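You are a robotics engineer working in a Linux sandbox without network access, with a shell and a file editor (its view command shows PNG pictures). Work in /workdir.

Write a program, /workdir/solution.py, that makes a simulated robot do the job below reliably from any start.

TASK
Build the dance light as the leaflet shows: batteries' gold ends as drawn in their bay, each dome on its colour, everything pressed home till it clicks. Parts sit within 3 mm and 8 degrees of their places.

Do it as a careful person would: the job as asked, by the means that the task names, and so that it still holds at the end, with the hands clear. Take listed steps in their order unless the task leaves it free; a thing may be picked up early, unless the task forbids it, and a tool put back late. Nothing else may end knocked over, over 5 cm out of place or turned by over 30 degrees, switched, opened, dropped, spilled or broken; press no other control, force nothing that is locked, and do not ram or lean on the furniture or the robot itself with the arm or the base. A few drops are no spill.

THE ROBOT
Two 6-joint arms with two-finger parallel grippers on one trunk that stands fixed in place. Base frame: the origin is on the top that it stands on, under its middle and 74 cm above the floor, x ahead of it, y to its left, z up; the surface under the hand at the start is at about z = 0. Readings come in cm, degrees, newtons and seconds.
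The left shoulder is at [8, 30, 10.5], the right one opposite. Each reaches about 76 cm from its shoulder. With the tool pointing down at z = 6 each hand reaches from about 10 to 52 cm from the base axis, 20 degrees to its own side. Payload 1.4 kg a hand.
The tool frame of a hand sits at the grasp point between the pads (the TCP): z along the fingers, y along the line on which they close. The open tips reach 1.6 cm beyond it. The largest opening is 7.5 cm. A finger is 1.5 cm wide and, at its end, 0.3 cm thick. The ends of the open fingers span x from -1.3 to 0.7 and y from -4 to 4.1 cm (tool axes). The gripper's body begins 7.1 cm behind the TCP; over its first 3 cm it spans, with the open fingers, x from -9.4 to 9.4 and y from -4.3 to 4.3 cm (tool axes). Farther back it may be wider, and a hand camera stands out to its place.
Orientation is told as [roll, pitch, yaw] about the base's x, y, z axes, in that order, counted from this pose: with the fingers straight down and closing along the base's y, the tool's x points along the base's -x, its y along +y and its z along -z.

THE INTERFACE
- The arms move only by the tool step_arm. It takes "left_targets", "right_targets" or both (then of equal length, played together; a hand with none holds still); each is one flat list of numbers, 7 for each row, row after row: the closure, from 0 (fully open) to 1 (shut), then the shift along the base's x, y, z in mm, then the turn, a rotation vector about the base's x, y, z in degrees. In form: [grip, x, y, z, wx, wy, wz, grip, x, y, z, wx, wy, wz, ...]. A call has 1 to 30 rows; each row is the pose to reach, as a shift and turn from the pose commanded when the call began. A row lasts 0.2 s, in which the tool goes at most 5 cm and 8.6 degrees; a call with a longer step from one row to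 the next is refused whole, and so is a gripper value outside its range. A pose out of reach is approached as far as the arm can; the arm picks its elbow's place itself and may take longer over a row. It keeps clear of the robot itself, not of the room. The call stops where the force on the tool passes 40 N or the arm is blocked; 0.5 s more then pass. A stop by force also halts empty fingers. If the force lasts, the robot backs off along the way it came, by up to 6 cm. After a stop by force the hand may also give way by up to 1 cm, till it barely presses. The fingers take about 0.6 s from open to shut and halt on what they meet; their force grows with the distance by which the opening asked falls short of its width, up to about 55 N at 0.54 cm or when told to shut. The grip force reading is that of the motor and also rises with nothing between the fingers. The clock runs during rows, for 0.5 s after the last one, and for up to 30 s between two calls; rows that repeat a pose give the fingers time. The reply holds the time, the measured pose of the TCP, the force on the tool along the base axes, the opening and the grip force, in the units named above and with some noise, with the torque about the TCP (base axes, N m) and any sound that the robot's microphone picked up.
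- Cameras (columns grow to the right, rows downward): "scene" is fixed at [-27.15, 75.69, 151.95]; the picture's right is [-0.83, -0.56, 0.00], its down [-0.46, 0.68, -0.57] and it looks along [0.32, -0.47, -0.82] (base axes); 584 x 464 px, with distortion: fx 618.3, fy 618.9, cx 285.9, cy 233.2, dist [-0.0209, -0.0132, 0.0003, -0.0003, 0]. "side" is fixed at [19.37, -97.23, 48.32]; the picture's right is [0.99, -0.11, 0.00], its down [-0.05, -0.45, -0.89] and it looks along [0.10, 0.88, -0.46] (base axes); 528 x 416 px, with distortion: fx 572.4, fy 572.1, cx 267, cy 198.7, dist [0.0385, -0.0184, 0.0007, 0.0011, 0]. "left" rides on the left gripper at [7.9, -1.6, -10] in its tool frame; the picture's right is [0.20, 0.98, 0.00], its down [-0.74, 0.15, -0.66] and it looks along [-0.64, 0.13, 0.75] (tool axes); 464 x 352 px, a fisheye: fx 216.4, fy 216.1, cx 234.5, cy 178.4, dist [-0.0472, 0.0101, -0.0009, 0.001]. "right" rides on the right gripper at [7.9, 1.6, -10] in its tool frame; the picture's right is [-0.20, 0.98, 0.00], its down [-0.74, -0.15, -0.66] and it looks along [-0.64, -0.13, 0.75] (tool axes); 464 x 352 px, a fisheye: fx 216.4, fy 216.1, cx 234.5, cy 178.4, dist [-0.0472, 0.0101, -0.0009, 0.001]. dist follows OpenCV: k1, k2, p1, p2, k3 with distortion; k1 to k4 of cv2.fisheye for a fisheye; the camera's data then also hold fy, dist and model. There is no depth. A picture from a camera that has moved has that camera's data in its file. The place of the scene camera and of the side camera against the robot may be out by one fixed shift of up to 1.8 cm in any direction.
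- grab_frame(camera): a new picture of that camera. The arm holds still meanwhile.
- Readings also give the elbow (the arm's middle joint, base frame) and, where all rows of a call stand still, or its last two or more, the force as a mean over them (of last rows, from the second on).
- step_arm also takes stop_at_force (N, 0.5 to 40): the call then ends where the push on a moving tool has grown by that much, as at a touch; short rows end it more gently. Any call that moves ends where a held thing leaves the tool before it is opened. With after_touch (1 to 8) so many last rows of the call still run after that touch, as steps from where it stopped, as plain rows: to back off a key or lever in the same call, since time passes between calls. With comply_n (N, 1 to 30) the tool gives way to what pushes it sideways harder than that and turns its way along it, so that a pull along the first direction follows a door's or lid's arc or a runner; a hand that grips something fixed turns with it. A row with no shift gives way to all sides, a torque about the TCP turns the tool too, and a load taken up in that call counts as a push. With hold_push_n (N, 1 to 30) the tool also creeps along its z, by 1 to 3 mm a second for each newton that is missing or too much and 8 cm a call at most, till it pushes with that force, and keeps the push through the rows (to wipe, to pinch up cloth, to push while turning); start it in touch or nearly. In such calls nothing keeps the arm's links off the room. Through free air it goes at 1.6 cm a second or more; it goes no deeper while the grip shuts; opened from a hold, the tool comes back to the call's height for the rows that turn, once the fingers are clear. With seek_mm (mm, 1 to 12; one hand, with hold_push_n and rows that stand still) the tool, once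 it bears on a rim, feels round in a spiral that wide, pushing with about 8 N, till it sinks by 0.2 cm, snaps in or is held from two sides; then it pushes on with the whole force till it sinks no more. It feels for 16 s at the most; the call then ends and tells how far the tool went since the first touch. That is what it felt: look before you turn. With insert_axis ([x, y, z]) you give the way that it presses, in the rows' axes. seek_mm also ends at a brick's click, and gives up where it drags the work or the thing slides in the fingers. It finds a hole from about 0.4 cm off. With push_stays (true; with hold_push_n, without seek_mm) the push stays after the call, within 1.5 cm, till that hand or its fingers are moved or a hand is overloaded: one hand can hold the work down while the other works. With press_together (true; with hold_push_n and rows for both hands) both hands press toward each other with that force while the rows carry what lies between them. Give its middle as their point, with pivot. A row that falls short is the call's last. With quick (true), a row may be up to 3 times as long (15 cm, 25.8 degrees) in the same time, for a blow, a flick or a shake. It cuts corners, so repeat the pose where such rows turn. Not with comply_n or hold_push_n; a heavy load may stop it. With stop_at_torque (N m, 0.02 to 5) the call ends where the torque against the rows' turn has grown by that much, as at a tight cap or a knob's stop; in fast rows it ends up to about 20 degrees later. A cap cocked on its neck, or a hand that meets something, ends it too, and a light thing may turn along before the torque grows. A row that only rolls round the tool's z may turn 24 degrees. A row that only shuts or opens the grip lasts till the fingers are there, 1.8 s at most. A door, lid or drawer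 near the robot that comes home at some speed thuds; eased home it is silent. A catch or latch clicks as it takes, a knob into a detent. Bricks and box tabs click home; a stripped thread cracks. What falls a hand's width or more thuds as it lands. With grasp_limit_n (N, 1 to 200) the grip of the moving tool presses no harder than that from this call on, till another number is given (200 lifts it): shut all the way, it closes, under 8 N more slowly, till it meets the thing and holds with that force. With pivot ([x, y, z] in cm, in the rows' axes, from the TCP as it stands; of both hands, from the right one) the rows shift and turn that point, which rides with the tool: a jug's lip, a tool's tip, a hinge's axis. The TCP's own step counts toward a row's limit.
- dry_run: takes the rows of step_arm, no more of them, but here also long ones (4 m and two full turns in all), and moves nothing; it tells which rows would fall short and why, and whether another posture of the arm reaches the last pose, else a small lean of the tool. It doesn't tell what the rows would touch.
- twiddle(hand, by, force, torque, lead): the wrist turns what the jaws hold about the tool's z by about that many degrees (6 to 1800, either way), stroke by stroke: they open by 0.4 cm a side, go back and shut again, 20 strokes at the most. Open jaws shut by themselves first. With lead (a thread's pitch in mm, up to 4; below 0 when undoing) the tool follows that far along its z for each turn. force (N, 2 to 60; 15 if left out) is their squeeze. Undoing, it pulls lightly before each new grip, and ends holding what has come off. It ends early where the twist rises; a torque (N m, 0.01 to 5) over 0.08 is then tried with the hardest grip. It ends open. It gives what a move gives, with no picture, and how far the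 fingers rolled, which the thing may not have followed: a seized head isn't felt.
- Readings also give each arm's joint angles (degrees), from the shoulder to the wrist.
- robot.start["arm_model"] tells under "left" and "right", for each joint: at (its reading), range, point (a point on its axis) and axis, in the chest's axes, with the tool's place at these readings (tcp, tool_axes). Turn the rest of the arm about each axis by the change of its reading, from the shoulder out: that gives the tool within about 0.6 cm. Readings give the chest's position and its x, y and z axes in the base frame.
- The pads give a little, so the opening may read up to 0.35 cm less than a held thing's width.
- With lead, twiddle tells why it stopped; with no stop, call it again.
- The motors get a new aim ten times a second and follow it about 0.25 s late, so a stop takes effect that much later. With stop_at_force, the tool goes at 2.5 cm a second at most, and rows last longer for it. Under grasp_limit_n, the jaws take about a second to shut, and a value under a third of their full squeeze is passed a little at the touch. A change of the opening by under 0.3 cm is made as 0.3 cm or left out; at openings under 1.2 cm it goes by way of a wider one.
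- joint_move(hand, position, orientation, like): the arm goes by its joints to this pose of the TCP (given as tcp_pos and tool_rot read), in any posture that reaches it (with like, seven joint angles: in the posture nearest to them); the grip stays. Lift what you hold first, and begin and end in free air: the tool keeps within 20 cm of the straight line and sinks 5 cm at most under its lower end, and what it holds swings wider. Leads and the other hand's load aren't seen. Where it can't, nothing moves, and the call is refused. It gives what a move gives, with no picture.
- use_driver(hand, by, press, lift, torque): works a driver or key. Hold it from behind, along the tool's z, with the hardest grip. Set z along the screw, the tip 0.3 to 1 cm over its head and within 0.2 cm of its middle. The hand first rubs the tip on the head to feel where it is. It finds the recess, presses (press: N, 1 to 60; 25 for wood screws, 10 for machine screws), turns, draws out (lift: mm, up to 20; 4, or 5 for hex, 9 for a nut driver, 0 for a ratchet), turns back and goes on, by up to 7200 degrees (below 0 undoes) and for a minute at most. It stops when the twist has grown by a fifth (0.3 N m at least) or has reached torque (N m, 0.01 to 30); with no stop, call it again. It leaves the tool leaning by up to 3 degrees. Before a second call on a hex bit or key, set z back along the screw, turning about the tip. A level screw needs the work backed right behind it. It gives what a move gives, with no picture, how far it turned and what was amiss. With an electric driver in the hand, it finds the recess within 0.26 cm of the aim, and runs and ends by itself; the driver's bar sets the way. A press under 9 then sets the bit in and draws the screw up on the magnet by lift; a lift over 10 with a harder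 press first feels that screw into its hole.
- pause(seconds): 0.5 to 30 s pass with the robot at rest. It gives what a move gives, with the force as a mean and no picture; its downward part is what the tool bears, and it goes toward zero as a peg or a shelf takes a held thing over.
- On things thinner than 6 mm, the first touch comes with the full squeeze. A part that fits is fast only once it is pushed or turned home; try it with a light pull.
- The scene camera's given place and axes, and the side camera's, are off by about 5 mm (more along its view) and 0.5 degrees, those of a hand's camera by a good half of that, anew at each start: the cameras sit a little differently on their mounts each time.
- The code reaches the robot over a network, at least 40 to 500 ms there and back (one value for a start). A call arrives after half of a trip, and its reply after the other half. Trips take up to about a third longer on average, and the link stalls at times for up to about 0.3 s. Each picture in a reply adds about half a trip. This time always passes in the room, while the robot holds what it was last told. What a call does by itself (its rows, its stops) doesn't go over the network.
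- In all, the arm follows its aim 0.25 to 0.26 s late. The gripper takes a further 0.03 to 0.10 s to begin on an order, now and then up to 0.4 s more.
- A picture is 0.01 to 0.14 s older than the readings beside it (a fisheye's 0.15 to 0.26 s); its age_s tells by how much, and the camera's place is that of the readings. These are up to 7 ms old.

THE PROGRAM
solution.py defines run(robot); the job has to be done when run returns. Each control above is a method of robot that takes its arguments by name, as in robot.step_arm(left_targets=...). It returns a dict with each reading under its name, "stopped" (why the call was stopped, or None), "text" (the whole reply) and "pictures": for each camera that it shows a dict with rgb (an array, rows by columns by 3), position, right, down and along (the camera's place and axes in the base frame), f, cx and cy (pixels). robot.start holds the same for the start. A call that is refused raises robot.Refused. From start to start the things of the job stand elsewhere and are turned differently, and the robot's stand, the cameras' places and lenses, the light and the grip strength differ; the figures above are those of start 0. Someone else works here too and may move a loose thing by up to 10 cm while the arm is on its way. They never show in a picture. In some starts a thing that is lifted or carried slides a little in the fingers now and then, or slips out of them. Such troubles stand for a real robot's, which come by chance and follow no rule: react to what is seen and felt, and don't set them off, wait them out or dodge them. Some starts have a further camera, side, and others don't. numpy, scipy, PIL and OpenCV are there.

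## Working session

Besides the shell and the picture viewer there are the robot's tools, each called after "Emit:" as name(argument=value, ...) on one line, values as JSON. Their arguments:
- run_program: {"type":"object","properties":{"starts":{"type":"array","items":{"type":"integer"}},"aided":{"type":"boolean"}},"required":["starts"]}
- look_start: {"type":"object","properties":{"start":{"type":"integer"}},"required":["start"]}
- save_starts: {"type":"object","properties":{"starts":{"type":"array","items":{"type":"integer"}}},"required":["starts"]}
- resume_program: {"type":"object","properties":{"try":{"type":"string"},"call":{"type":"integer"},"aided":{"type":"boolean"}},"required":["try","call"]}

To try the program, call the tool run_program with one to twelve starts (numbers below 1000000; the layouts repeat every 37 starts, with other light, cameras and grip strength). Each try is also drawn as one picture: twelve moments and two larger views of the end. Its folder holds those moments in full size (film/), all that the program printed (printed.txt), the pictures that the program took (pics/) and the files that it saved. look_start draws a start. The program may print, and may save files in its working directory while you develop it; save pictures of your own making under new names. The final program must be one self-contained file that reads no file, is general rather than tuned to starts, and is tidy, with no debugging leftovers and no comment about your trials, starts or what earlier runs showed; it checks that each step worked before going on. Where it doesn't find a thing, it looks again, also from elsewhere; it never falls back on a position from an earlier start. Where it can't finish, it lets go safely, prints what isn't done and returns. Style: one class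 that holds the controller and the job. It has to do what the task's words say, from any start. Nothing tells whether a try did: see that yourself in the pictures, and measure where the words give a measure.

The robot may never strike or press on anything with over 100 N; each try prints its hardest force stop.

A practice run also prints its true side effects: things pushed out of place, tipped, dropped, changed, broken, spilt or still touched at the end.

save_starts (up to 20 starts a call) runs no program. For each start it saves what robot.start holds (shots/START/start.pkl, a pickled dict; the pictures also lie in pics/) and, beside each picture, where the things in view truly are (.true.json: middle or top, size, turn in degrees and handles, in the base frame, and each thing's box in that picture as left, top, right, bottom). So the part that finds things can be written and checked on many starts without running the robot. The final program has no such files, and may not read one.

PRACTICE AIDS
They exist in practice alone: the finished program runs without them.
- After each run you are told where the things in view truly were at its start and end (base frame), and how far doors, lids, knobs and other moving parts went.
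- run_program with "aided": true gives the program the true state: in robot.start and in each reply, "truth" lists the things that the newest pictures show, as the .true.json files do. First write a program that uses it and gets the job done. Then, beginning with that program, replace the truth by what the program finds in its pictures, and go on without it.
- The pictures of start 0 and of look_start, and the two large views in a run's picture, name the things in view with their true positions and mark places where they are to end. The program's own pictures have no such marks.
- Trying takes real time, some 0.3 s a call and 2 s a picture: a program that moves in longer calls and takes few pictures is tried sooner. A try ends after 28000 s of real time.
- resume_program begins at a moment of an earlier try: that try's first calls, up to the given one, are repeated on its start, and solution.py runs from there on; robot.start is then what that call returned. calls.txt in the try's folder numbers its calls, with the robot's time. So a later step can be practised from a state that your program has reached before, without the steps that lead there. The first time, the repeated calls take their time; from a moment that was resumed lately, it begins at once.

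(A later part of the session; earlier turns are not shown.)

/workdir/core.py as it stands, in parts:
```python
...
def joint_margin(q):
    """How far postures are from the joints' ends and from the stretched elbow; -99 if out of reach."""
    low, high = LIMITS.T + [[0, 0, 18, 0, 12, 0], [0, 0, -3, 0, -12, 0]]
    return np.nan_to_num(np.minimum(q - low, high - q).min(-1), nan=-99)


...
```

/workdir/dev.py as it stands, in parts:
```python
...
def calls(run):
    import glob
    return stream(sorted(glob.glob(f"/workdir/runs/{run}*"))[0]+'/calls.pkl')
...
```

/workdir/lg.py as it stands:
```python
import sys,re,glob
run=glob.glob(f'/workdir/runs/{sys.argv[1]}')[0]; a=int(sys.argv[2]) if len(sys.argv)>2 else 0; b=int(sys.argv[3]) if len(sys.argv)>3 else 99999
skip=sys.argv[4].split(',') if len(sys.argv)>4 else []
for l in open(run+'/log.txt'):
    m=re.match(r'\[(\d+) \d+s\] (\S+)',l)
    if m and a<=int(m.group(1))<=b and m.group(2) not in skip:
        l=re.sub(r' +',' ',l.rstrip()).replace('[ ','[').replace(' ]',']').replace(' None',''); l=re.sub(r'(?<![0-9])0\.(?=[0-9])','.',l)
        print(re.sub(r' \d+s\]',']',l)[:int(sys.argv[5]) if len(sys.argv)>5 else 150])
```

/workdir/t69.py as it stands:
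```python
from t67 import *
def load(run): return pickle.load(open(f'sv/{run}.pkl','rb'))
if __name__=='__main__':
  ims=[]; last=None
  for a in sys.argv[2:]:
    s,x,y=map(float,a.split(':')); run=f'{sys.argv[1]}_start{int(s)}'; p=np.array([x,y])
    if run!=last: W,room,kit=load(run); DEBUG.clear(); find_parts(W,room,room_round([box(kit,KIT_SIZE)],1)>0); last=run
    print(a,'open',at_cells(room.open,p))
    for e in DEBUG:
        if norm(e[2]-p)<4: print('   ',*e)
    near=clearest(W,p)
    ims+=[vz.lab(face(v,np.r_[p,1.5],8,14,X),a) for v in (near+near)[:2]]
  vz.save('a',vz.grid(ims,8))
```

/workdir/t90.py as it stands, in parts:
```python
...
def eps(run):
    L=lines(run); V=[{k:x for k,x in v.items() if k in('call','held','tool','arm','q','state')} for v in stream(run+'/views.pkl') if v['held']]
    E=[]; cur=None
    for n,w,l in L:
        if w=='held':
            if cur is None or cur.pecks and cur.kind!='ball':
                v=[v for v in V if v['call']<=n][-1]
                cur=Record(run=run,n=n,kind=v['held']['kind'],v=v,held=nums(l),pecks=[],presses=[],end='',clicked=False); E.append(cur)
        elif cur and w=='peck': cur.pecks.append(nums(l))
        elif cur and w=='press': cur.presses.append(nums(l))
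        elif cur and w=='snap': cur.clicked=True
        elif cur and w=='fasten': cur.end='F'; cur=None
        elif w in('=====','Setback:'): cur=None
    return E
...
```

```bash
cd /workdir && export OMP_NUM_THREADS=1 OPENBLAS_NUM_THREADS=1; python3 t92.py bulb 28; cat t83.py; cat t89.py
```

```text
59 385 lean40 old -0.26 fing -0.88 [-6.8 -2.1 -4.2] rack 2.23 -- 46 40 42 46 40 47
59 605 lean40 old -0.33 fing -0.84 [-6.8 -2.1 -4.2] rack 2.33 -- 63 70 63 63 63 64
59 451 lean38 old -0.34 fing -0.82 [-6.8 -2.1 -4.2] rack 2.81 -- 47 48 46 46 44 47
59 852 lean38 old -0.35 fing -0.80 [-6.8 -2.1 -4.2] rack 2.75 -- 53 55 54 54 54 55
60 383 lean40 old -0.37 fing -0.78 [-6.8 -2.1 -4.2] rack 2.06 -- 89 88 89 80 95 85
59 669 lean38 old -0.39 fing -0.78 [-6.8 -2.1 -4.2] rack 2.57 -- 58 58 57 66 63 65
59 785 lean40 old -0.33 fing -0.77 [-3.9  1.4 -2.2] rack 2.37 -- 52 53 53 51 52 52
60 658 lean40 old -0.48 fing -0.77 [-6.8 -2.4 -4.2] rack 2.44 -- 67 68 69 77 68 74
60 598 lean40 old -0.43 fing -0.75 [-6.8 -2.4 -4.2] rack 2.35 -- 63 70 67 67 69 65
60 449 lean41 old -0.35 fing -0.70 [-6.8 -2.4 -4.2] rack 1.95 -- 101 93 102 93 101 99
56 435 lean40 old 0.06 fing -0.62 [-7.8 -2.2 -4.6] rack 1.86 -- 106 101 105 107 105 109
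56 499 lean41 old 0.07 fing -0.59 [-7.8 -1.9 -4.6] rack 1.95 -- 113 113 120
45 256 lean50 old 0.24 fing -0.36 [-4.7  1.5 -2.8] rack 6.17 -- 13 18 14 14 18 16
45 324 lean51 old 0.24 fing -0.34 [-4.7  1.5 -2.8] rack 6.19 -- 23 22 46 20 23 22
38 278 lean50 old 0.27 fing -0.03 [-3.7  1.2 -2. ] rack 7.37 -- 36 33 32 32 32 33
57 505 lean45 old 0.45 fing 0.12 [-4.9  1.1 -3. ] rack 6.24 OK -11
39 485 lean40 old 0.37 fing 0.27 [-4.9 -0.9 -3. ] rack 3.07 OK -13
53 435 lean40 old 0.40 fing 0.37 [-3.7 -1.9 -2. ] rack 3.15 OK -3
58 336 lean39 old 0.48 fing 0.39 [-8.3 -0.7 -4.8] rack 2.28 OK -24
42 551 lean40 old 0.50 fing 0.40 [-4.9  0.7 -3. ] rack 3.29 OK -16
53 492 lean40 old 0.47 fing 0.48 [-3.5 -1.8 -1.8] rack 3.55 OK -4
56 323 lean50 old 0.51 fing 0.48 [-3.5  1.8 -1.8] rack 6.30 OK -3
55 465 lean45 old 0.64 fing 0.51 [-4.7  1.1 -2.8] rack 5.47 OK -3
54 275 lean45 old 0.74 fing 0.60 [-4.7 -1.3 -2.8] rack 5.42 OK -19
44 254 lean45 old 0.72 fing 0.62 [-4.7  2.2 -2.8] rack 6.65 OK -17
58 285 lean50 old 0.63 fing 0.62 [-3.5  1.8 -1.8] rack 3.75 OK -10
42 370 lean50 old 0.70 fing 0.70 [-3.3  1.8 -1.6] rack 3.90 OK 11
56 377 lean45 old 0.74 fing 0.72 [-3.7 -1.9 -2. ] rack 2.86 OK -6
"""offline planner test: t83.py GLOB"""
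from t69 import *
def world(run):
    W,room,kit=load(run); d=pickle.load(open(f'sv/{run}.ctl','rb')); d.room=room; d.failures=[]; d.mistakes=[]; d.note=lambda *a:None
    try: d.parts,d.wood=pickle.load(open(f'sv/{run}.parts','rb'))
    except FileNotFoundError:
        d.parts=choose_parts([],find_parts(W,room,room_round([box(kit,KIT_SIZE)],1)>0)); d.wood=find_wood(W,room,d.parts); pickle.dump((d.parts,d.wood),open(f'sv/{run}.parts','wb'))
    d.state[34:]=*apply(kit,HUB)[:2],heading(kit[:3,0])
    old=d.stages; d.stages=leaflet()
    for a,b in zip(d.stages[0],old[0]): a.seat=b.seat
    for a in d.arms: a.q=PARKED.copy(); a.held=None; a.width=7.5
    return d
def simulate(d,route=True):
    out=[]
    while d.steps_left():
        steps=d.steps_left()[0]; step,part=d.easiest(steps); part.seat=step.seat; txt=step.kind[:2]
        for k in range(3):
            plan=d.plan(part,d.arms); txt+=':%.0f'%max(plan.score,-99)+('' if plan.grip.firm else 'r')
            if not np.isfinite(plan.score): break
            if route:
                a=plan.arm; a.width=plan.grip.opening
                try:
                    q=d.postures(a,shift(0,0,HOVER)@plan.take); d.route(a,q); a.q=q; a.held=part; part.grasp=invert(plan.take)@part.pose; a.width=plan.grip.width
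                    q=d.postures(a,shift(0,0,HOVER+(KINDS[part.kind].clear if plan.rest is None else 0))@plan.leave)
                    if joint_margin(q)>0: d.route(a,q); a.q=q
                    a.held=None
                except NoWay: txt+='NOWAY'; print('noway',part.kind,'held' if a.held else 'empty',a.name,a.q.round(0),q.round(0),d.gap(a,np.array([a.q,q]),now=True),d.own_gap(a,np.array([a.q,q]),hand_balls(a.side,a.width),True),plan.take[:3,3],plan.take[:3,2],plan.leave[:3,3]); pickle.dump((d.parts,a,q),open('noway%s.pkl'%txt[:2],'wb'))
                a.held=None; a.q=PARKED.copy()
            if plan.rest is None: break
            part.pose=plan.rest; txt+='>'
        part.built=part.fast=True; out.append(txt)
    return out
if __name__=='__main__':
  for f in sorted(sum([glob.glob('sv/'+g+'.pkl') for g in sys.argv[1:]],[]),key=lambda f:int(f.split('start')[1][:-4])):
    d=world(f[3:-4]); t=time.process_time(); o=simulate(d); print(f[3:-4].split('start')[1],'%.0fs'%(time.process_time()-t),' '.join(o),flush=True)
"""plan from a snapshot: t89.py RUN N kind"""
from dev import *
import glob
def snap(run,n):
    d=DanceLight.__new__(DanceLight); d.squeeze=SQUEEZE; vars(d).update(pickle.load(open(glob.glob(f'/workdir/runs/{run}*')[0]+f'/snap{n}.pkl','rb'))); return d
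if __name__=='__main__':
    d=snap(sys.argv[1],sys.argv[2]); steps=d.steps_left()[0]; step,part=d.easiest(steps); part.seat=step.seat
    print(part.kind,part.pose[:3,3],part.pose[:3,2],{k:round(float(v[1].max()),1) for k,v in d.ends(part,part.pose,d.arms).items()})
    p=d.plan(part,d.arms); print(p.arm.name,p.score,p.grip.width,p.take[:3,2],p.take[:3,1],p.rest)
```

```bash
cd /workdir && for s in 39 42 44 45 53 54 55 56 57 58 59 60; do echo "== $s: $(grep -c peck runs/036_start$s/log.txt) pecks; $(tail -n 1 runs/036_start$s/log.txt | cut -c1-60)"; grep Setback runs/036_start$s/log.txt | sed 's/ [0-9]*s\]//; s/Setback: //' | cut -c1-70 | uniq -f1 -c | head -n 14; done
```

```text
== 39: 22 pecks; [1064 2147s] The dance light is built.
      1 [269 the bulb is not where it was seen
      3 [512 the fingers missed the bulb
== 42: 21 pecks; [1306 2364s] The dance light is built.
      1 [389 the bulb is not where it was seen
      3 [770 there is no way to take the dome
      1 [1107 the fingers missed the ball
      1 [1118 the ball is not where it was seen
== 44: 26 pecks; [1034 2104s] The dance light is built.
== 45: 31 pecks; [406 872s] Not done: bulb, bulb, bulb, bulb, bulb, red dome,
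      1 [385 the bulb did not click home
     19 [386 there is no place for the bulb
== 53: 23 pecks; [1011 1812s] The dance light is built.
== 54: 60 pecks; 
      1 [447 the bulb did not click home
      1 [525 the bulb is not where it was seen
      4 [725 the right arm fell short
      4 [1053 there is no way to take the spindle
      1 [1098 the spindle is not where it was seen
== 55: 18 pecks; [1091 2156s] The dance light is built.
      2 [392 the fingers missed the bulb
      1 [504 the bulb is not where it was seen
== 56: 38 pecks; [1096 2118s] The dance light is built.
      1 [515 the bulb did not click home
      1 [905 the knob is no longer under the hand
      1 [955 the spindle is not where it was seen
== 57: 17 pecks; [1143 2367s] The dance light is built.
      1 [290 the fingers missed the bulb
      1 [936 the left arm was stopped: stopped in row 6 (left hand): the held 
      1 [1030 the right arm was stopped: stopped in row 4 (right hand): the he
      1 [1087 the fingers missed the ball
== 58: 18 pecks; [1148 2051s] The dance light is built.
      1 [599 the dome is no longer under the hand
      1 [628 the fingers missed the dome
      1 [638 the dome is not where it was seen
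      4 [687 the dome is no longer under the hand
      1 [934 there is no way to take the dome
== 59: 105 pecks; [1476 2794s] The dance light is built.
      3 [512 the bulb did not click home
      1 [1037 the dome is not where it was seen
== 60: 80 pecks; [1279 2650s] The dance light is built.
      2 [507 the bulb did not click home
      1 [840 no clear way for the left arm
      1 [1140 the right arm was stopped: stopped in row 1 (right hand): the he
```

```bash
cd /workdir && sed -n '/^np.set_printoptions/,/^def stream/p' dev.py | head -n 70; python3 lg.py 036_start54 640 1300 kit,inspect,hover 130 | head -n 120
```

```text
np.set_printoptions(precision=2,suppress=True,linewidth=200)
class Spy:
    def __init__(s,r):
        s._r=r; s.start=r.start; s.Refused=r.Refused; s.n=0; s.truth=r.start.get('truth'); s.f=open('calls.pkl','wb')
    def __getattr__(s,name):
        def call(**k):
            o=getattr(s._r,name)(**k); s.n+=1
            if o.get('truth'): s.truth=o['truth']
            pickle.dump((s.n,name,k,{a:b for a,b in o.items() if a!='pictures'}),s.f); s.f.flush()
            return o
        return call
class Dev(DanceLight):
    def __init__(s,robot):
        core.print=s.say; cv2.setNumThreads(1)
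        s.vf=open('views.pkl','wb'); s.nv=0; s.tag=''; s.t0=time.time()
        super().__init__(Spy(robot))
    def note(s,*w):
        if not hasattr(s,'lf'): s.lf=open('log.txt','w')
        if w[0]=='kit':
            if abs(w[2][:3]).max()<.25 and s.robot.n>45: return
            w=(w[0],w[1],w[2],w[4])
        if w[0]=='stock': w=('stock',' '.join(f'{c or k}:{f}@{p[0]:.0f},{p[1]:.0f}' for k,c,f,p in w[1]))
        print(f"[{s.robot.n} {s.reply['time']:.0f}s]",*[(round(float(x),2) if isinstance(x,(float,np.floating)) else x) for x in w],flush=True,file=s.lf)
    def say(s,t):
        s.note(t); s.said=getattr(s,'said',0)+1
        if s.said<5 or not t.startswith('Setback'): print(f'[{s.robot.n}]',t[:110])
    def look(s,arm):
        v=super().look(arm); v.n=s.nv; s.nv+=1
        pickle.dump(dict(vars(v),arm=arm.name,q=arm.q,seat=arm.seat,width=arm.width,tag=s.tag,call=s.robot.n,state=s.state.copy(),truth=s.robot.truth,
            held=arm.held and dict(vars(arm.held))),s.vf); s.vf.flush()
        return v
    only=None; resume=None
    def prepare(s):
        if s.resume:
            run,n=s.resume; import glob
            vars(s).update(pickle.load(open(glob.glob(f'/workdir/runs/{run}*')[0]+f'/snap{n}.pkl','rb'))); s.read(s.robot.start)
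            for a in s.arms: vars(a).setdefault('greys',np.ones((1,3)))
        else: super().prepare()
    limit=4200
    def steps_left(s):
        L=super().steps_left()
        return [st for st in L if not s.only or st[0].kind in s.only]
    def persist(s,action):
        def guarded():
            if s.reply['time']>s.limit and action!=s.recover: s.note('DEV LIMIT'); raise Setback('dev limit')
            try: return action()
            except Setback: raise
            except Exception: s.note('TRACE',traceback.format_exc()); raise
        return super().persist(guarded)
    def do_one(s):
        pickle.dump({k:v for k,v in vars(s).items() if k not in('robot','lf','vf','reply','t0','nv')}|{'arms':[Record(**{**vars(a),'lens':Record(**{k:v for k,v in vars(a.lens).items() if k not in('looks','edges')})}) for a in s.arms]},open(f'snap{s.robot.n}.pkl','wb'))
        super().do_one()
    def show(s,arm,*w):
        o=s.reply; T=s.tool(arm)
        s.note(*w,arm.name[0],'p',T[:3,3],'F',arm.force,'T',np.array(o[arm.name+'_torque']),'w',arm.width,o[arm.name+'_grip_force'],'cmd-q',arm.command-arm.motors,o['stopped'] or '')
    def save_state(s):
        pickle.dump((s.state,s.covariance,[(a.seat,a.slack,a.command,a.play,a.grip) for a in s.arms],s.robot.n),open('state.pkl','wb'))
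    def load_state(s,run):
        s.state,s.covariance,A,n=pickle.load(open(f'/workdir/runs/{run}/state.pkl','rb'))
        for a,x in zip(s.arms,A): a.seat,a.slack,a.command,a.play,a.grip=x; a.q=a.motors-a.slack
def stream(path):
[645] held [.03 -.05 .01] .66 .74 1.25
[648] peck [0. 0. 0.] [.03 -.12 -.15] 2.3 .56 .06
[649] snap bulb
[649] press 18 [-.12 -.1 -.37] [-2.2 -1.3 18.1] True
[653] ===== dome red [8. 0. 4.] [32.57 -31.04 2.3]
[658] plan right True 8.6 2.8 [.23 .73 -.65] [.64 -0. -.77] [84.15 31.65 92.6 56.22 130.45 -96.61]
[665] shut 2.62 [-.26 -.02 .74]
[672] held [-.13 -.02 -.09] 1.29 .78 2.62
[677] peck [0. 0. 0.] [.02 -.04 .24] 4.2 .53 .06
[678] snap dome red
[678] press 18 [-.03 -.29 -.34] [.4 1.9 18.7] True
[682] ===== dome green [-2.4 0. 4.] [21.36 -24.12 2.25]
[689] plan left True 8.2 2.8 [-.05 -.76 -.65] [.59 .26 -.77] [69.8 23.05 106.13 55.68 127.77 -86.91]
[696] shut 2.64 [-.18 -0. .83]
[703] held [.06 -0. -.03] .62 .82 2.64
[706] peck [0. 0. 0.] [.03 .06 .03] 3.8 .72 .08
[707] snap dome green
[707] press 18 [-.12 .06 -.35] [.4 -.8 19.3] True
[711] ===== dome orange [5.4 4.5 4.] [15.4 -24.06 1.92]
[719] plan right [30.8 -25.39 2.2] 5.15 2.8 [-.24 .42 -.87] [.25 -.43 -.87] [42.39 6.56 130.81 55.81 119.81 -75.14]
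[725] Setback: the right arm fell short
[730] ===== dome yellow [.2 4.5 4.] [40.97 -37.41 1.53]
[735] plan right [23.2 -25.39 2.2] 6.06 2.8 [.01 0. -1.] [0. -0. -1.] [24.39 -4.46 131.27 59.19 90.68 -34.96]
[745] shut 2.62 [.03 -.03 .89]
[762] plan left True 8.8 2.8 [-.38 -.67 -.64] [.52 .38 -.77] [76.92 33.75 90.13 75.59 124.31 -63.24]
[769] shut 2.64 [-.29 -.01 .7]
[776] held [.05 .03 -.05] .71 .79 2.64
[780] peck [0. 0. 0.] [.01 .01 .28] 4.3 .49 .05
[781] snap dome yellow
[781] press 18 [-.18 -.04 -.41] [.6 -1.7 19.2] True
[785] ===== dome blue [.2 -4.5 4.] [34.56 -29.02 2.43]
[793] plan right [23.2 -23.39 2.2] 7.39 2.8 [.04 .09 -.99] [.04 .08 -1.] [26.73 -6.91 132.66 55.95 87.94 -32.47]
[803] shut 2.66 [-.19 -.42 .97]
[820] plan left True 10.11 2.8 [-.4 -.65 -.64] [-.32 -.56 -.77] [14.79 26.57 102.62 66.43 49.77 68.54]
[830] shut 2.62 [-.02 .04 1.02]
[838] held [.05 .15 -.03] .45 .77 2.62
[841] peck [0. 0. 0.] [-0. .04 .02] 2.9 .74 .08
[842] snap dome blue
[842] press 18 [.16 .09 -.38] [-1. .4 18.7] True
[846] ===== dome purple [5.4 -4.5 4.] [13.28 -15.53 1.65]
[853] plan right [23.2 -23.39 2.2] 7.44 2.8 [.01 -.01 -1.] [0. -0. -1.] [28.72 -2.46 129.35 59.04 90.63 -30.64]
[861] shut 2.66 [-.12 .01 .9]
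[878] plan left True 10.12 2.8 [-.38 -.66 -.64] [-.32 -.56 -.77] [10.84 18.42 114.72 65.61 50.81 63.69]
[885] shut 2.62 [-.1 -.04 .86]
[893] held [-.07 -.03 -.01] .91 .8 2.6
[896] peck [0. 0. -0.] [.02 .01 .18] 5.0 .62 .07
[897] snap dome purple
[897] press 18 [.13 .11 -.39] [0. .6 20.4] True
[901] ===== dome orange [5.4 4.5 4.] [15.35 -24.12 1.55]
[907] plan right [34.8 -21.39 2.2] 4.71 2.8 [-.25 .42 -.87] [.25 -.43 -.87] [42.73 17.54 116.84 58.85 119.76 -74.77]
[913] Setback: the right arm fell short
[918] ===== dome orange [5.4 4.5 4.] [15.29 -24.16 1.59]
[923] plan right [38. -24.4 2.2] 3.73 2.8 [-.24 .43 -.87] [-0. .5 -.87] [-15.81 24.18 108.13 62.3 62.22 72.61]
[929] Setback: the right arm fell short
[933] ===== dome orange [5.4 4.5 4.] [15.32 -24.07 1.6]
[938] plan right [29.39 -19.2 2.2] 4.17 2.8 [-.33 .18 -.92] [.3 .17 -.94] [22.49 -10.6 136.44 40.03 88.41 -6.24]
[942] Setback: the right arm fell short
[946] ===== dome orange [5.4 4.5 4.] [15.24 -24.16 1.53]
[951] plan right [23.39 -20.8 2.2] 3.93 2.8 [-.22 -.04 -.98] [.08 -.04 -1.] [47.6 -18.67 142.14 61.31 95.43 -101.78]
[959] shut 2.64 [-.01 .01 1.36]
[974] plan right True 7.87 2.8 [.72 -.37 -.59] [.56 -.12 -.82] [83.3 28.38 94.81 65.78 125.39 -82.81]
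[983] shut 2.62 [.1 .07 .89]
[991] held [-.01 .02 .1] .85 .8 2.62
[996] peck [0. 0. 0.] [.12 -.14 .57] 5.3 .05 .01
[1001] peck [0. 0. .06] [-.08 .05 .07] 4.1 .87 .1
[1002] snap dome orange
[1002] press 18 [-.09 -.11 -.33] [-.9 -.2 18.1] True
[1006] ===== knob [10.3 -5.6 4.] [45.49 -26.43 .87]
[1015] plan right True 7.49 2.0 [.16 .48 -.86] [.5 -0. -.87] [80.42 44.31 65.93 69.25 120.21 -100.2]
[1022] shut 1.94 [-.06 .01 1.24]
[1031] held [.16 .03 -.05] 2.25 .91 1.94
[1036] peck [0. 0. 0.] [-.06 .04 -.17] 4.4 .87 .1
[1037] snap knob
[1037] press 18 [-.07 -.24 -.4] [-1.5 -.1 17.3] True
[1041] ===== spindle [2.8 0. 5.2] [66.33 67.01 1.26]
[1053] Setback: there is no way to take the spindle
[1057] ===== spindle [2.8 0. 5.2] [68.8 70.42 1.2]
[1065] Setback: there is no way to take the spindle
[1069] ===== spindle [2.8 0. 5.2] [68.88 70.33 1.3]
[1077] Setback: there is no way to take the spindle
[1081] ===== spindle [2.8 0. 5.2] [68.82 70.36 1.21]
[1090] Setback: there is no way to take the spindle
[1094] ===== spindle [2.8 0. 5.2] [69.15 70.53 .93]
[1098] Setback: the spindle is not where it was seen
[1144] stock spindle:.0@35,-23 ball:-.0@42,-18
[1144] ===== spindle [2.8 0. 5.2] [34.65 -23.2 2.04]
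[1155] plan right True 12.9 1.2 [.1 .32 -.94] [-.17 .3 -.94] [44.76 25.43 86.76 67.47 71.12 106.45]
[1163] shut 1.1 [-.01 .04 .7]
[1170] held [.01 -.02 -.01] .99 .49 1.1
[1175] peck [0. 0. 0.] [.04 -.09 -.05] 5.2 .86 .1
[1176] snap spindle
[1176] press 18 [.17 -.26 -.42] [0. 1.4 20.1] True
[1180] ===== ball [2.8 0. 14.55] [41.7 -17.55 4.58]
[1187] plan right True 11.83 1.95 [.09 .77 -.63] [.77 -0. -.64] [79.79 18.33 85.8 69.65 139.74 -104.36]
[1194] shut 1.86 [.17 .05 .8]
[1209] held [.06 -.2 -.08] 1.38 .72 1.86
[1211] spindle [-.07 .05 -.08] .52 [-2.16 23.32 3.81] [-.01 -1. .01]
[1212] held [-.45 -.03 .35] 2.11 .72 1.86
[1217] peck [0. 0. 0.] [.2 -.12 1.15] 7.9 .0 .0
[1219] spindle [-.03 0. -.18] .38 [-2.21 23.29 3.74] [-.01 -1. -.02]
[1220] held [-.01 -.02 .12] .04 .62 1.86
[1224] peck [-.04 0. .02] [.05 -.11 1.22] 8.8 .0 .0
[1226] spindle [-.08 .05 -.01] .31 [-2.25 23.27 3.68] [-0. -1. -.01]
[1227] held [-.02 -.01 -.14] .44 .63 1.86
[1231] peck [-.04 .08 .06] [-.03 .14 1.12] 7.4 .0 .0
[1233] spindle [-.01 .04 -.09] .41 [-2.29 23.26 3.67] [-0. -1. -.01]
[1234] held [.03 .02 .07] .4 .67 1.86
[1238] peck [-.12 -.04 .04] [-.04 -.19 1.21] 6.2 .0 .0
[1240] spindle [-.03 .04 -.01] .34 [-2.3 23.25 3.66] [0. -1. -.01]
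[1241] held [.03 .02 -.11] .08 .71 1.86
[1245] peck [-.16 0. .05] [-.24 .01 1.11] 5.7 .0 .0
[1247] spindle [-.1 .08 -.09] .46 [-2.33 23.2 3.61] [-0. -1. -.01]
[1248] held [-.02 -.05 .11] .32 .68 1.86
[1252] peck [.12 .12 .04] [.11 .12 1.2] 5.1 .0 .0
[1254] spindle [-0. .04 -.17] .36 [-2.33 23.2 3.63] [0. -1. -.01]
[1255] held [-.01 -.01 .08] .23 .65 1.86
[1259] peck [-.12 0. .05] [-.02 .07 1.3] 5.6 .0 .0
[1261] spindle [-.01 .05 -.1] .34 [-2.34 23.2 3.62] [-0. -1. -.01]
[1262] held [-.01 -.02 -.11] .14 .67 1.86
[1265] peck [-.2 -.16 .07] [-.31 -.24 1.11] 4.0 .0 .0
```

```bash
cd /workdir && python3 lg.py 036_start54 1265 1400 kit,inspect,hover 130 | head -n 40; tail -n 12 runs/036_start54/log.txt | cut -c1-160; python3 - <<'E'
from dev import *
for n,name,k,o in calls('036_start54'):
    if 'out of reach' in o.get('text',''): print(n,o['text'][:330].replace('\n',' | '),o['right_joint angles'])
E
grep stock runs/036_start54/log.txt | cut -c1-600
```

```text
[1265] peck [-.2 -.16 .07] [-.31 -.24 1.11] 4.0 .0 .0
[1267] spindle [.06 .09 -.28] .45 [-2.33 23.2 3.62] [0. -1. -.01]
[1268] held [.08 -.07 .21] .73 .61 1.86
[1272] peck [-.16 .24 .06] [-.17 .22 1.35] 5.9 .0 .0
[1274] spindle [-.01 -.03 .03] .38 [-2.32 23.2 3.62] [0. -1. -.02]
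[1275] held [-.08 .15 -.34] .97 .69 1.86
[1279] peck [.28 .08 .07] [.28 .06 1.03] 6.4 .0 .0
[1281] spindle [-.04 .03 -.05] .35 [-2.34 23.17 3.62] [-0. -1. -0.]
[1282] held [-.07 .01 .11] .62 .64 1.86
[1286] peck [-.12 -.12 .06] [-.06 -.15 1.12] 5.4 .0 .0
[1288] spindle [-.02 0. -.22] .42 [-2.35 23.17 3.6] [-0. -1. 0.]
[1289] held [.06 .01 .18] .65 .64 1.86
[1293] peck [.08 .32 .05] [.11 .57 1.31] 6.1 .0 .0
[1295] spindle [-.09 .07 -.14] .37 [-2.36 23.17 3.62] [-0. -1. -0.]
[1296] held [-.01 -.14 .25] .78 .53 1.86
[1300] peck [.12 .28 .07] [.11 .21 1.54] 7.3 .0 .0
[1302] spindle [-.08 .1 -.04] .34 [-2.36 23.17 3.62] [0. -1. -.02]
[1303] held [.62 .07 .97] 4.33 .36 1.86
[1307] peck [.12 -.32 .07] [.72 -.04 2.48] 9.8 .0 .0
[1320] held [.27 .16 3.12] .71 .24 1.86
[1322] spindle [-.07 -.02 .06] .25 [-4.71 23.48 2.08] [-.01 -1. -.03]
[1323] TRACE Traceback (most recent call last):
  File "solution.py", line 843, in refine
    rim = outline(view, kind, pose)
  File "solution.py", line 778, in outline
    seen = is_free(view, pixels)
  File "solution.py", line 535, in is_free
    return sample(view.free, pixels) > 0
           ~~~~~~^^^^^^^^^^^^^^^^^^^
  File "solution.py", line 227, in sample
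    values = cv2.remap(image, grid, None, cv2.INTER_LINEAR, borderMode=cv2.BORDER_CONSTANT)
cv2.error: OpenCV(4.12.0) /io/opencv/modules/imgproc/src/imgwarp.cpp:1703: error: (-215:Assertion failed) !_map1.empty() in function 'remap'


724 time: 1495.0 | left_tcp_pos: [33.86, 37.47, 37.77] | left_tool_rot: [0.2, -55.5, 14.9] | left_ft_force: [0.4, 0.2, 0.4] | left_torque: [0.02, 0.01, -0.02] | left_gripper_width: 3.53 | left_grip_force: 0.0 | left_joint angles: [-14.9, -15.4, 0.0, 70.0, 69.8, 90.2, 0.0] | left_elbow: [1.21, 28.71, 36.0] | right_tcp_pos: [15.32, -25.78, 4.61] | right_ [-21.1, -3.6, 0.0, 141.6, 70.9, 73.2, 36.2]
912 time: 1872.2 | left_tcp_pos: [33.88, 37.51, 37.79] | left_tool_rot: [0.1, -55.4, 14.9] | left_ft_force: [-0.1, -0.5, 0.3] | left_torque: [0.02, 0.05, 0.0] | left_gripper_width: 3.51 | left_grip_force: 0.1 | left_joint angles: [-15.0, -15.2, 0.0, 69.9, 69.9, 90.1, 0.0] | left_elbow: [1.21, 28.7, 36.01] | right_tcp_pos: [15.21, -25.78, 4.55] | right_ [-21.3, -2.9, 0.0, 141.7, 70.9, 73.1, 35.7]
928 time: 1905.7 | left_tcp_pos: [34.04, 37.52, 37.55] | left_tool_rot: [0.1, -54.9, 14.9] | left_ft_force: [-0.1, -0.4, -1.3] | left_torque: [-0.03, -0.02, -0.03] | left_gripper_width: 3.51 | left_grip_force: 0.0 | left_joint angles: [-14.9, -14.8, 0.0, 69.9, 70.0, 90.2, 0.0] | left_elbow: [1.4, 28.81, 35.98] | right_tcp_pos: [15.53, -26.02, 5.69] | r [-22.0, -4.7, 0.0, 139.7, 73.9, 73.2, 35.6]
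941 time: 1936.2 | left_tcp_pos: [34.02, 37.48, 37.58] | left_tool_rot: [-0.1, -55.0, 15.0] | left_ft_force: [1.6, 0.1, 1.0] | left_torque: [-0.01, 0.01, 0.01] | left_gripper_width: 3.51 | left_grip_force: 0.0 | left_joint angles: [-15.0, -14.9, 0.0, 70.0, 70.0, 89.9, 0.0] | left_elbow: [1.41, 28.8, 36.01] | right_tcp_pos: [15.13, -27.12, 5.93] | right [17.9, -19.1, 0.0, 137.3, 82.7, 75.6, -98.2]
[79 154s] stock bulb:0.55@28,24 bulb:0.53@47,23 cover:0.51@24,36 bulb:0.43@36,27 knob:0.4@45,-27 bulb:0.39@34,33 yellow:0.37@43,-37 bulb:0.37@28,42 orange:0.33@17,-25 red:0.32@32,-32 purple:0.32@15,-16 bulb:0.32@27,29 green:0.29@21,-22 blue:0.21@35,-28 battery:0.2@22,23 battery:0.18@21,28 ball:0.15@41,-18 spindle:-0.09@35,-23
[569 1141s] stock bulb:0.52@36,27 knob:0.44@45,-26 yellow:0.39@42,-37 orange:0.39@16,-25 blue:0.36@35,-28 red:0.36@32,-33 green:0.33@21,-23 purple:0.31@15,-16 bulb:0.17@26,31 ball:0.16@41,-18 spindle:0.15@66,67
[1144 2360s] stock spindle:0.0@35,-23 ball:-0.0@42,-18
```

```bash
cd /workdir && cat src/e_room.py
```

```text
# ---------------------------------------------------------------- seeing the room

CELL = 0.25
CELLS = np.stack(np.meshgrid(np.arange(0, 84, CELL), np.arange(-72, 72, CELL), indexing='ij'), -1)
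MAT_SIZE = np.array([29.4, 21.0])
LEAFLET_SIZE, LEAFLET_LEAN = (42, 30), 27
TUB_SIZE, HEAP, WOOD_HEIGHT = np.array([30, 21, 9]), (10, 6.5, 6), 0.8


def clarity(view, points, pixels=None):
    """How well a picture shows points on the table: best from near and above."""
    away = view.pose[:3, 3] - points
    return (30 * np.maximum(away[..., 2], 0) / norm(away) ** 2) ** 3 * is_free(view, project(view, points) if pixels is None else pixels)


def clearest(views, place):
    """The two or three pictures that show a place best."""
    marks = np.array([clarity(view, np.r_[place, 1] + circle(1.5, 0, 4)).min() for view in views])
    return [views[k] for rank, k in enumerate(np.argsort(-marks)[:3]) if marks[k] >= (0, 0.03, 0.2)[rank] * marks.max()]


def overhead(views, height, *names, backdrop=None):
    """Maps of a level plane: how well each cell is seen, and how much it has of each of the named looks.

    With a backdrop, only what is seen against its cells counts.
    """
    points = np.dstack([CELLS, np.broadcast_to(height, CELLS.shape[:2])]).astype(np.float32)
    seen, maps = 1e-3, [0] * len(names)
    for view in views:
        pixels, eye = project(view, points), view.pose[:3, 3]
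        weight = np.float32(clarity(view, points, pixels))
        if backdrop is not None:
            weight *= at_cells(backdrop, points + (points - eye) * points[..., 2:] / (eye[2] - points[..., 2:]))
        seen = seen + weight
        maps = [total + weight * look_at(view, name, pixels) for total, name in zip(maps, names)]
    return [seen] + [total / seen for total in maps]


def mean_over(chart, size):
    """The mean of a map over a rectangle round each cell."""
    cells = 2 * np.round(np.array(size) / CELL / 2).astype(int) + 1
    return cv2.blur(np.float32(chart), (int(cells[1]), int(cells[0])), borderType=cv2.BORDER_CONSTANT)


def peaks(chart, apart, least, most):
    """The places of a map's highest peaks."""
    chart, found = chart.copy(), []
    while len(found) < most and chart.max() > least:
        found.append(CELLS[np.unravel_index(chart.argmax(), chart.shape)])
        chart[norm(CELLS - found[-1]) < apart] = 0
    return found


def at_cells(chart, places):
    return sample(np.float32(chart), ((places[..., :2] - CELLS[0, 0]) / CELL)[..., ::-1])


def patches(mask, least):
    """The upright rectangles (middle, half size) round a map's patches that cover at least so much."""
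    stats = cv2.connectedComponentsWithStats(np.uint8(mask))[2][1:]
    return [(CELLS[0, 0] + CELL * (np.array([top, left]) + np.array([rows - 1, columns - 1]) / 2),
             CELL * np.array([rows, columns]) / 2) for left, top, columns, rows, area in stats if area * CELL ** 2 > least]


def room_round(solids, height):
    """How far each cell of a level plane is from the solids."""
    points = np.dstack([CELLS, np.broadcast_to(height, CELLS.shape[:2])])
    return np.min([distance(solid, points) for solid in solids], 0)


def ground(floors, places):
    """The height at the places of the table, or of the highest of some level blocks on it."""
    return np.max([(np.abs((places[..., :2] - floor.pose[:2, 3]) @ floor.pose[:2, :2]) < floor.half[:2]).all(-1)
                   * (floor.pose[2, 3] + floor.half[2]) for floor in floors], 0)


def map_room(views, covered):
    """The mats, the leaflet, the tub and the wall, and which cells are open table, besides those that the base covers."""
    mat = overhead(views, MAT, 'mat')[1]
    mats = peaks(mean_over(mat, MAT_SIZE), MAT_SIZE[0], 0.4, 2)
    if len(mats) < 2:
        return None

    seen, paper, table = overhead(views, 0, 'paper', 'table')
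    strip = mean_over(paper, (1.5, LEAFLET_SIZE[0]))
    behind_mats = np.abs(CELLS[..., 0] - mats[0][0] - MAT_SIZE[0] / 2) < MAT_SIZE[0] / 2
    foot = peaks((np.roll(strip, -3, 0) - np.roll(strip, 4, 0)) * behind_mats, 1, 0.25, 1)
    if not foot:
        return None
    x, y, yaw = combinations(np.arange(-1.5, 1.6, CELL), np.arange(-6, 6.1, 0.5), np.arange(-10, 11))
    feet = shift(foot[0][0] + x, foot[0][1] + y, 0) @ turn(2, yaw)
    inside = np.stack(combinations((0.4, 0.9), np.linspace(-0.49, 0.49, 40) * LEAFLET_SIZE[0], [0]), 1)
    foot = feet[(at_cells(paper, apply(feet, inside)) - at_cells(paper, apply(feet, inside - 1.3 * X))).sum(1).argmax()]
    behind = (CELLS - foot[:2, 3]) @ foot[:2, 0]
    paper = overhead(views, np.clip(behind / np.tan(np.radians(LEAFLET_LEAN)), 0, 20), 'paper')[1]
    feet = foot @ shift(0, np.arange(-10, 10.1, CELL), 0)
    margins = np.stack(combinations(np.arange(0.5, 6, 0.5), (-1, 1), [0]), 1)
    inner, outer = (at_cells(paper, apply(feet, margins * [1, LEAFLET_SIZE[0] / 2 + out, 1])) for out in (-0.6, 0.6))
    foot = feet[((inner - outer).mean(1) + at_cells(paper, apply(feet, inside)).mean(1)).argmax()]
    tall = [box(foot @ turn(1, LEAFLET_LEAN) @ shift(10, 0, LEAFLET_SIZE[1] / 2),
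                (10.2, LEAFLET_SIZE[0] / 2 + 0.5, LEAFLET_SIZE[1] / 2 + 0.5))]

    tub = np.minimum(*(overhead(views, height, 'tub')[1] for height in (0, TUB_SIZE[2])))
    inner, rim, outer = (mean_over(tub, TUB_SIZE[:2] + more) * np.prod(TUB_SIZE[:2] + more) for more in (-4, 0, 4))
    for middle in peaks(rim - 0.7 * inner - 1.5 * (outer - rim), 1, 25, 1):
        tall += [box(shift(*middle, TUB_SIZE[2] / 2), TUB_SIZE / 2 + 0.9, 1.5), box(shift(*middle, TUB_SIZE[2]), HEAP)]

    beside = np.abs(np.abs(CELLS[0, :, 1] - foot[1, 3]) - LEAFLET_SIZE[0] / 2 - 18) < 10
    rows = np.average(table[:, beside], 1, seen[:, beside]) > 0.4
    wall = foot[0, 3] + np.clip(CELLS[rows, 0, 0].max(initial=0) - foot[0, 3], 15, 21)  # the leaflet leans toward it
    tall.append(box(shift(wall + 10, 0, 30), (10, 90, 30)))

    bare = cv2.morphologyEx(np.uint8((table + mat > 0.5) | covered), cv2.MORPH_CLOSE, np.ones((41, 41), np.uint8)) > 0
    floors = [box(shift(*middle, MAT / 2), (*MAT_SIZE / 2, MAT / 2)) for middle in mats]
    return Record(floors=floors, tall=tall, solids=floors + tall,
                  open=bare & (room_round(tall + ROBOT_FEET, 0.1) > 0.3) & (CELLS[..., 0] > 5))


def find_wood(views, room, parts):
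    """The wooden rings, rails and holders on the mats."""
    wood = (overhead(views, MAT + 0.6, 'wood')[1] > 0.4) & (mean_over(ground(room.floors, CELLS), (1.5, 1.5)) > 0.99 * MAT)
    for part in parts:
        if part.kind in ('battery', 'dome', 'ball'):
            wood &= norm(CELLS - part.pose[:2, 3]) > 0.5 + np.abs(skin(part.kind, 8) @ part.pose[:2, :3].T).max()
    return [box(shift(*middle, MAT + WOOD_HEIGHT / 2), (*half, WOOD_HEIGHT / 2), half.min())
            for middle, half in patches(wood, 0.4)]


def cover_chart(edges):
    """How much like the outline of the cover a map's edges are round each cell."""
    points = np.stack(combinations(*[np.arange(-28, 29) * CELL] * 2, [0]), 1)
    best = 0
    for yaw in range(0, 180, 6):
        away = distance(box(turn(2, yaw), PLATE * [1, 1, 100]), points).reshape(57, 57)
        rim, inner = np.abs(away) < 0.3, (away < -0.6) & (away > -1.6)
        best = np.maximum(best, cv2.filter2D(np.float32(edges), -1, np.float32(rim / rim.sum() - inner / inner.sum())))
    return best


def levels_near(floors, place):
    """The heights of what a part near a place may rest on."""
    return np.unique(ground(floors, place[:2] + circle(2, 0, 8)[:, :2]))


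def guess_part(views, room, kind, colour, place, reach):
    """The part that might be near a place; its fit is above zero if it is likely to be there.

    Pictures from far apart may not quite agree on where it is, so each may also count alone.
    """
    part, levels = Record(kind=kind, colour=colour, seat=None, built=False, fast=False), levels_near(room.floors, place)
    part.pose, part.fit, _ = locate(views, part, place, levels, reach, 30)
    if part.fit < KINDS[kind].least + 0.1 and len(views) > 1:
        pose = locate(views[:1], part, place, levels, reach + 0.4, 30)[0]
        alone = np.mean([merit_of([view], part, scan([view], part, [pose], 1.5, 0.12)[0]) for view in views]) - 0.15
        if alone > part.fit:
            part.pose, part.fit = pose, alone
    unusual = kind in (('battery', 'bulb') if part.pose[2, 2] > 0.9 else ('spindle',))
    part.fit -= KINDS[kind].least + 0.15 * unusual
    return part


def find_parts(views, room, where):
    """Guesses at the parts that rest on the given cells."""
    level = ground(room.floors, CELLS)
    *colours, gold, pale, wood, mat, table, edges = overhead(
        views, level + 1.2, *HUES, 'gold', 'pale', 'wood', 'mat', 'table', 'glitter', backdrop=room.open)[1:]
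    flat = overhead(views, level + 0.3, 'edge', backdrop=room.open)[1]
    glitter = mean_over(overhead(views, level + 4.2, 'glitter')[1], (5, 5)) * (room_round(room.tall, 3.75) > 3)
    odd = mean_over(0.5 * edges + 0.5 * np.where(level > 0, 1 - mat, 1 - table) - wood, (1.5, 1.5))
    odd *= (mean_over(room.open, (6, 6)) > 0.99) * (1 - 3 * np.abs(mean_over(level, (3, 3)) - level))
    # What to look for: kinds, colour, a map of where they may be, its least peak, how many peaks, and how far off.
    searches = [(['dome'], colour, mean_over(chart, (2, 2)), 0.35, 3, 1.0) for colour, chart in zip(HUES, colours)]
    searches += [(['battery'], None, mean_over(gold, (1.5, 1.5)), 0.25, 6, 2.2),
                 (['ball'], None, glitter, 0.3, 3, 3.0),
                 (['cover'], None, cover_chart(flat), 0.25, 6, 1.2),
                 (['bulb', 'knob'], None, mean_over(pale, (1, 1)), 0.25, 16, 0.8),
                 (['spindle'], None, odd, 0.5, 14, 1.2)]
    found, space = [], np.where(where & room.open, 9.0, 0.0)
    for kinds, colour, chart, least, most, reach in searches:
        margin = 0.3 if 'bulb' in kinds else 0.9
        for place in peaks(chart * (space > margin), 1.3 * max(reach, KINDS[kinds[0]].width), least, most):
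            if at_cells(space, place) > margin:
                guesses = [guess_part(clearest(views, place), room, kind, colour, place, reach) for kind in kinds]
                DEBUG.extend((part.kind, colour, place, at_cells(chart, place).round(2), round(float(part.fit), 2), middle_of(part.kind, part.pose), part.pose[:3, 2]) for part in guesses)
                guesses = [part for part in guesses if part.fit > -0.2 and at_cells(space, middle_of(part.kind, part.pose)) > 0.1]
                found += guesses
                for part in guesses:
                    if part.fit > 0.1:
                        space = np.minimum(space, room_round(part_solids(part.kind, part.pose), middle_of(part.kind, part.pose)[2]))
    return found
DEBUG = []


def choose_parts(built, guesses):
    """The best of the guesses that are not in each other's way, as many as the kit has besides the built parts."""
    def overlap(part, other):
        return clearance(middle_of(part.kind, part.pose)[None, None], np.zeros(1), part_solids(other.kind, other.pose))[0] < 0.3
    loose = []
    for part in sorted(guesses, key=lambda part: -part.fit):
        if (len(alike(built + loose, part)) < WANTED.get(part.kind, 1)
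                and not any(overlap(part, other) or overlap(other, part) for other in loose)):
            loose.append(part)
    return loose


def gold_side(view, kit, seat):
    """Above zero if the battery drawn on the bay's floor at a seat has its gold end toward the base's y."""
    total = 0
    for sign in (1, -1):
        points = apply(kit, np.stack(combinations(BAY[0] + np.array([-0.5, 0, 0.5]), seat + sign * np.array([0.9, 1.3, 1.7]),
                                                  [BAY[2]]), 1))
        pixels = project(view, points)
        colours = sample(view.rgb, pixels)[is_free(view, pixels) & ~hidden(view, points, kit_solids(kit))]
        if len(colours) < 6:
            return 0
        total += sign * warmth(colours.mean(0))
    return total
```

```bash
cd /workdir && export OMP_NUM_THREADS=1 OPENBLAS_NUM_THREADS=1; sed -n '/^def stream/,$p' dev.py; cat vz.py; python3 - <<'E'
from dev import *
for n,name,k,o in calls('036_start54'):
    t=o.get('text','')
    if 'out of reach' in t: print(n,t[t.index('chest axes')+60:][:400].replace('\n',' | '))
E
```

```text
def stream(path):
    out=[]
    with open(path,'rb') as f:
        while True:
            try: out.append(pickle.load(f))
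            except (EOFError,pickle.UnpicklingError): return out
def views(run):
    import glob
    return [Record(**{'plain':True,'cast':np.ones(3,np.float32),**d}) for d in stream(sorted(glob.glob(f"/workdir/runs/{run}*"))[0]+'/views.pkl')]
def calls(run):
    import glob
    return stream(sorted(glob.glob(f"/workdir/runs/{run}*"))[0]+'/calls.pkl')
def startup(d,gauge=True):
    for a in d.arms: d.follow(a,[PARKED])
    d.state[34:]=30,3,0
    if gauge:
        b=[t for t in d.robot.truth if 'base' in t['name']][0]
        K=shift(*b['centre'][:2],0)@turn(2,b['yaw']); d.state[34:]=*apply(K,HUB)[:2],b['yaw']; d.covariance[34:,34:]=np.diag([.03,.03,.3])**2
    d.room=[box(shift(63,5,15),(15,60,15)),box(shift(30,3,4),(25,55,5))]
    for a in d.arms:
        Q=d.viewpoints(a,[30,3,4],30); d.travel(a,Q[np.abs(Q-a.q).max(1).argmin()])
        d.sight_kit(a,d.look(a)); d.calibrate(a); d.travel(a,PARKED)
def room0(d,dx=0,dy=0):
    d.ground=lambda p: np.where((abs(p[...,0]-35.75-dx)<14.75)&((abs(p[...,1]-19.5-dy)<10.5)|(abs(p[...,1]+33.5-dy)<10.5)),.8,0.)
    d.room=[box(shift(35.75+dx,19.5+dy,.4),(14.75,10.5,.4)),box(shift(35.75+dx,-33.5+dy,.4),(14.75,10.5,.4)),
            box(shift(53+dx,-3+dy,0)@turn(1,25)@shift(3,0,15),(3.5,21,16)),box(shift(48+dx,52+dy,5.5),(17,14,6)),box(shift(80+dx,0,20),(4,80,30))]
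def closeup(d,a,P,reach,slant,n=1,tag='',gap=1.5):
    """n views at about that slant, spread in azimuth"""
    Q=np.vstack([d.viewpoints(a,P,reach,slant+8,4000,gap) for k in range(3)])
    C=(d.tool(a,Q)@a.seat)[:,:3,3]-P; s=angle_between(C,Z); k=s>slant-8; Q=Q[k]; C=C[k]
    if not len(Q): d.note('no view',tag); return
    ch=[np.abs(Q-a.q).max(1).argmin()]
    while len(ch)<n: ch.append(angle_between(C[:,None],C[ch]).min(1).argmax())
    for i in ch:
        d.tag=tag; d.travel(a,Q[i]); d.look(a)
def face(v,P,half=2.5,k=50,up=Z):
    """perspective view centred on P, plane through P square to the ray, k px/cm"""
    P=np.asarray(P,float); r=unit(P-v.pose[:3,3]); u=unit(up-r*(up@r)); x=np.cross(r,u)
    hx,hy=(half,half) if np.isscalar(half) else half
    a,b=np.meshgrid(np.arange(-hx,hx,1/k),np.arange(hy,-hy,-1/k))
    return cv2.remap(v.rgb,project(v,P+a[...,None]*x+b[...,None]*u).astype(np.float32),None,cv2.INTER_CUBIC)
def plane(v,T,hx,hy,k=50):
    """picture on the x-y plane of pose T"""
    a,b=np.meshgrid(np.arange(-hx,hx,1/k),np.arange(hy,-hy,-1/k))
    return cv2.remap(v.rgb,project(v,T[:3,3]+a[...,None]*T[:3,0]+b[...,None]*T[:3,1]).astype(np.float32),None,cv2.INTER_CUBIC)
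def ticks(im,k=50,g=1.0):
    im=(255*(im/255.)**g).astype(np.uint8); h,w=im.shape[:2]
    for i in range(-20,21):
        for j in range(-20,21):
            x,y=w//2+int(i*k),h//2+int(j*k)
            if 0<=x<w and 0<=y<h: cv2.circle(im,(x,y),2 if i==j==0 else 1,(255,0,255),-1)
    return im
def truth_parts(d,T=None):
    """parts from the truth (start 0 has the three unlisted ones added)"""
    T=T or json.load(open('/workdir/shots/0/pics/000_scene.true.json'))['things']; P=[]
    for t in T:
        n=t['name']; c=np.array(t['centre'],float); y=t['yaw']
        if 'base' in n: continue
        kind='cover' if 'cover' in n else 'battery' if 'battery' in n else 'bulb' if 'bulb' in n else 'dome' if 'dome' in n else 'knob' if 'wheel' in n else n
        if kind=='battery': pose=frame(c,turn(2,y)[:3,1])
        elif kind=='cover': pose=shift(c-[0,0,.9])@turn(2,y)
        else: pose=frame(c,Z if t['tilt']<45 else turn(2,y)[:3,0])@shift(0,0,{'bulb':-.9,'dome':-1.7,'knob':-.9}[kind])
        P.append(Record(kind=kind,colour=n.split()[0] if kind=='dome' else None,pose=pose,built=False,seat=None,grasp=None))
    for kind,c in (('knob',(35.75,-44.1,.8)),('spindle',(38.1,-34.12,2.0)),('ball',(44.57,-29.1,5.3))):
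        P.append(Record(kind=kind,colour=None,pose=shift(c),built=False,seat=None,grasp=None))
    return P
def overlay(v,parts,k=3):
    im=cv2.resize(v.rgb,None,fx=k,fy=k,interpolation=cv2.INTER_CUBIC)
    for kind,pose in parts:
        for u in project(v,apply(pose,skin(kind,24))): cv2.circle(im,tuple(int(x) for x in np.round((u+.5)*k-.5)),1,(255,0,255),-1)
    return im
import json
import cv2, numpy as np, pickle, json, sys
def load(s): return pickle.load(open(f'/workdir/shots/{s}/start.pkl','rb'))
def save(name,rgb): cv2.imwrite(f'/workdir/v/{name}.png',cv2.cvtColor(np.ascontiguousarray(rgb),cv2.COLOR_RGB2BGR))
def up(im,k): return cv2.resize(im,None,fx=k,fy=k,interpolation=cv2.INTER_CUBIC)
def grid(ims,n):
    h=max(i.shape[0] for i in ims); w=max(i.shape[1] for i in ims)
    rows=(len(ims)+n-1)//n
    G=np.zeros((rows*h,n*w,3),np.uint8)
    for k,i in enumerate(ims): G[(k//n)*h:(k//n)*h+i.shape[0],(k%n)*w:(k%n)*w+i.shape[1]]=i
    return G
def rd(p): return cv2.cvtColor(cv2.imread(p),cv2.COLOR_BGR2RGB)
def fl(im): return im[::-1,::-1].copy()
def lab(im,t):
    im=np.ascontiguousarray(im); cv2.putText(im,str(t),(4,18),0,0.6,(255,255,0),2); return im
def pics(run):
    L=pickle.load(open(f'/workdir/runs/{run}/log.pkl','rb')); out=[]; last=None
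    for n,t,k,o in L:
        if 'left_tcp_pos' in o: last=o
        if n=='grab_frame': out.append((k['camera'],t,o['pictures'][k['camera']],last))
    return out
724 0]]
912 0]]
928 0]]
941 0]]
```

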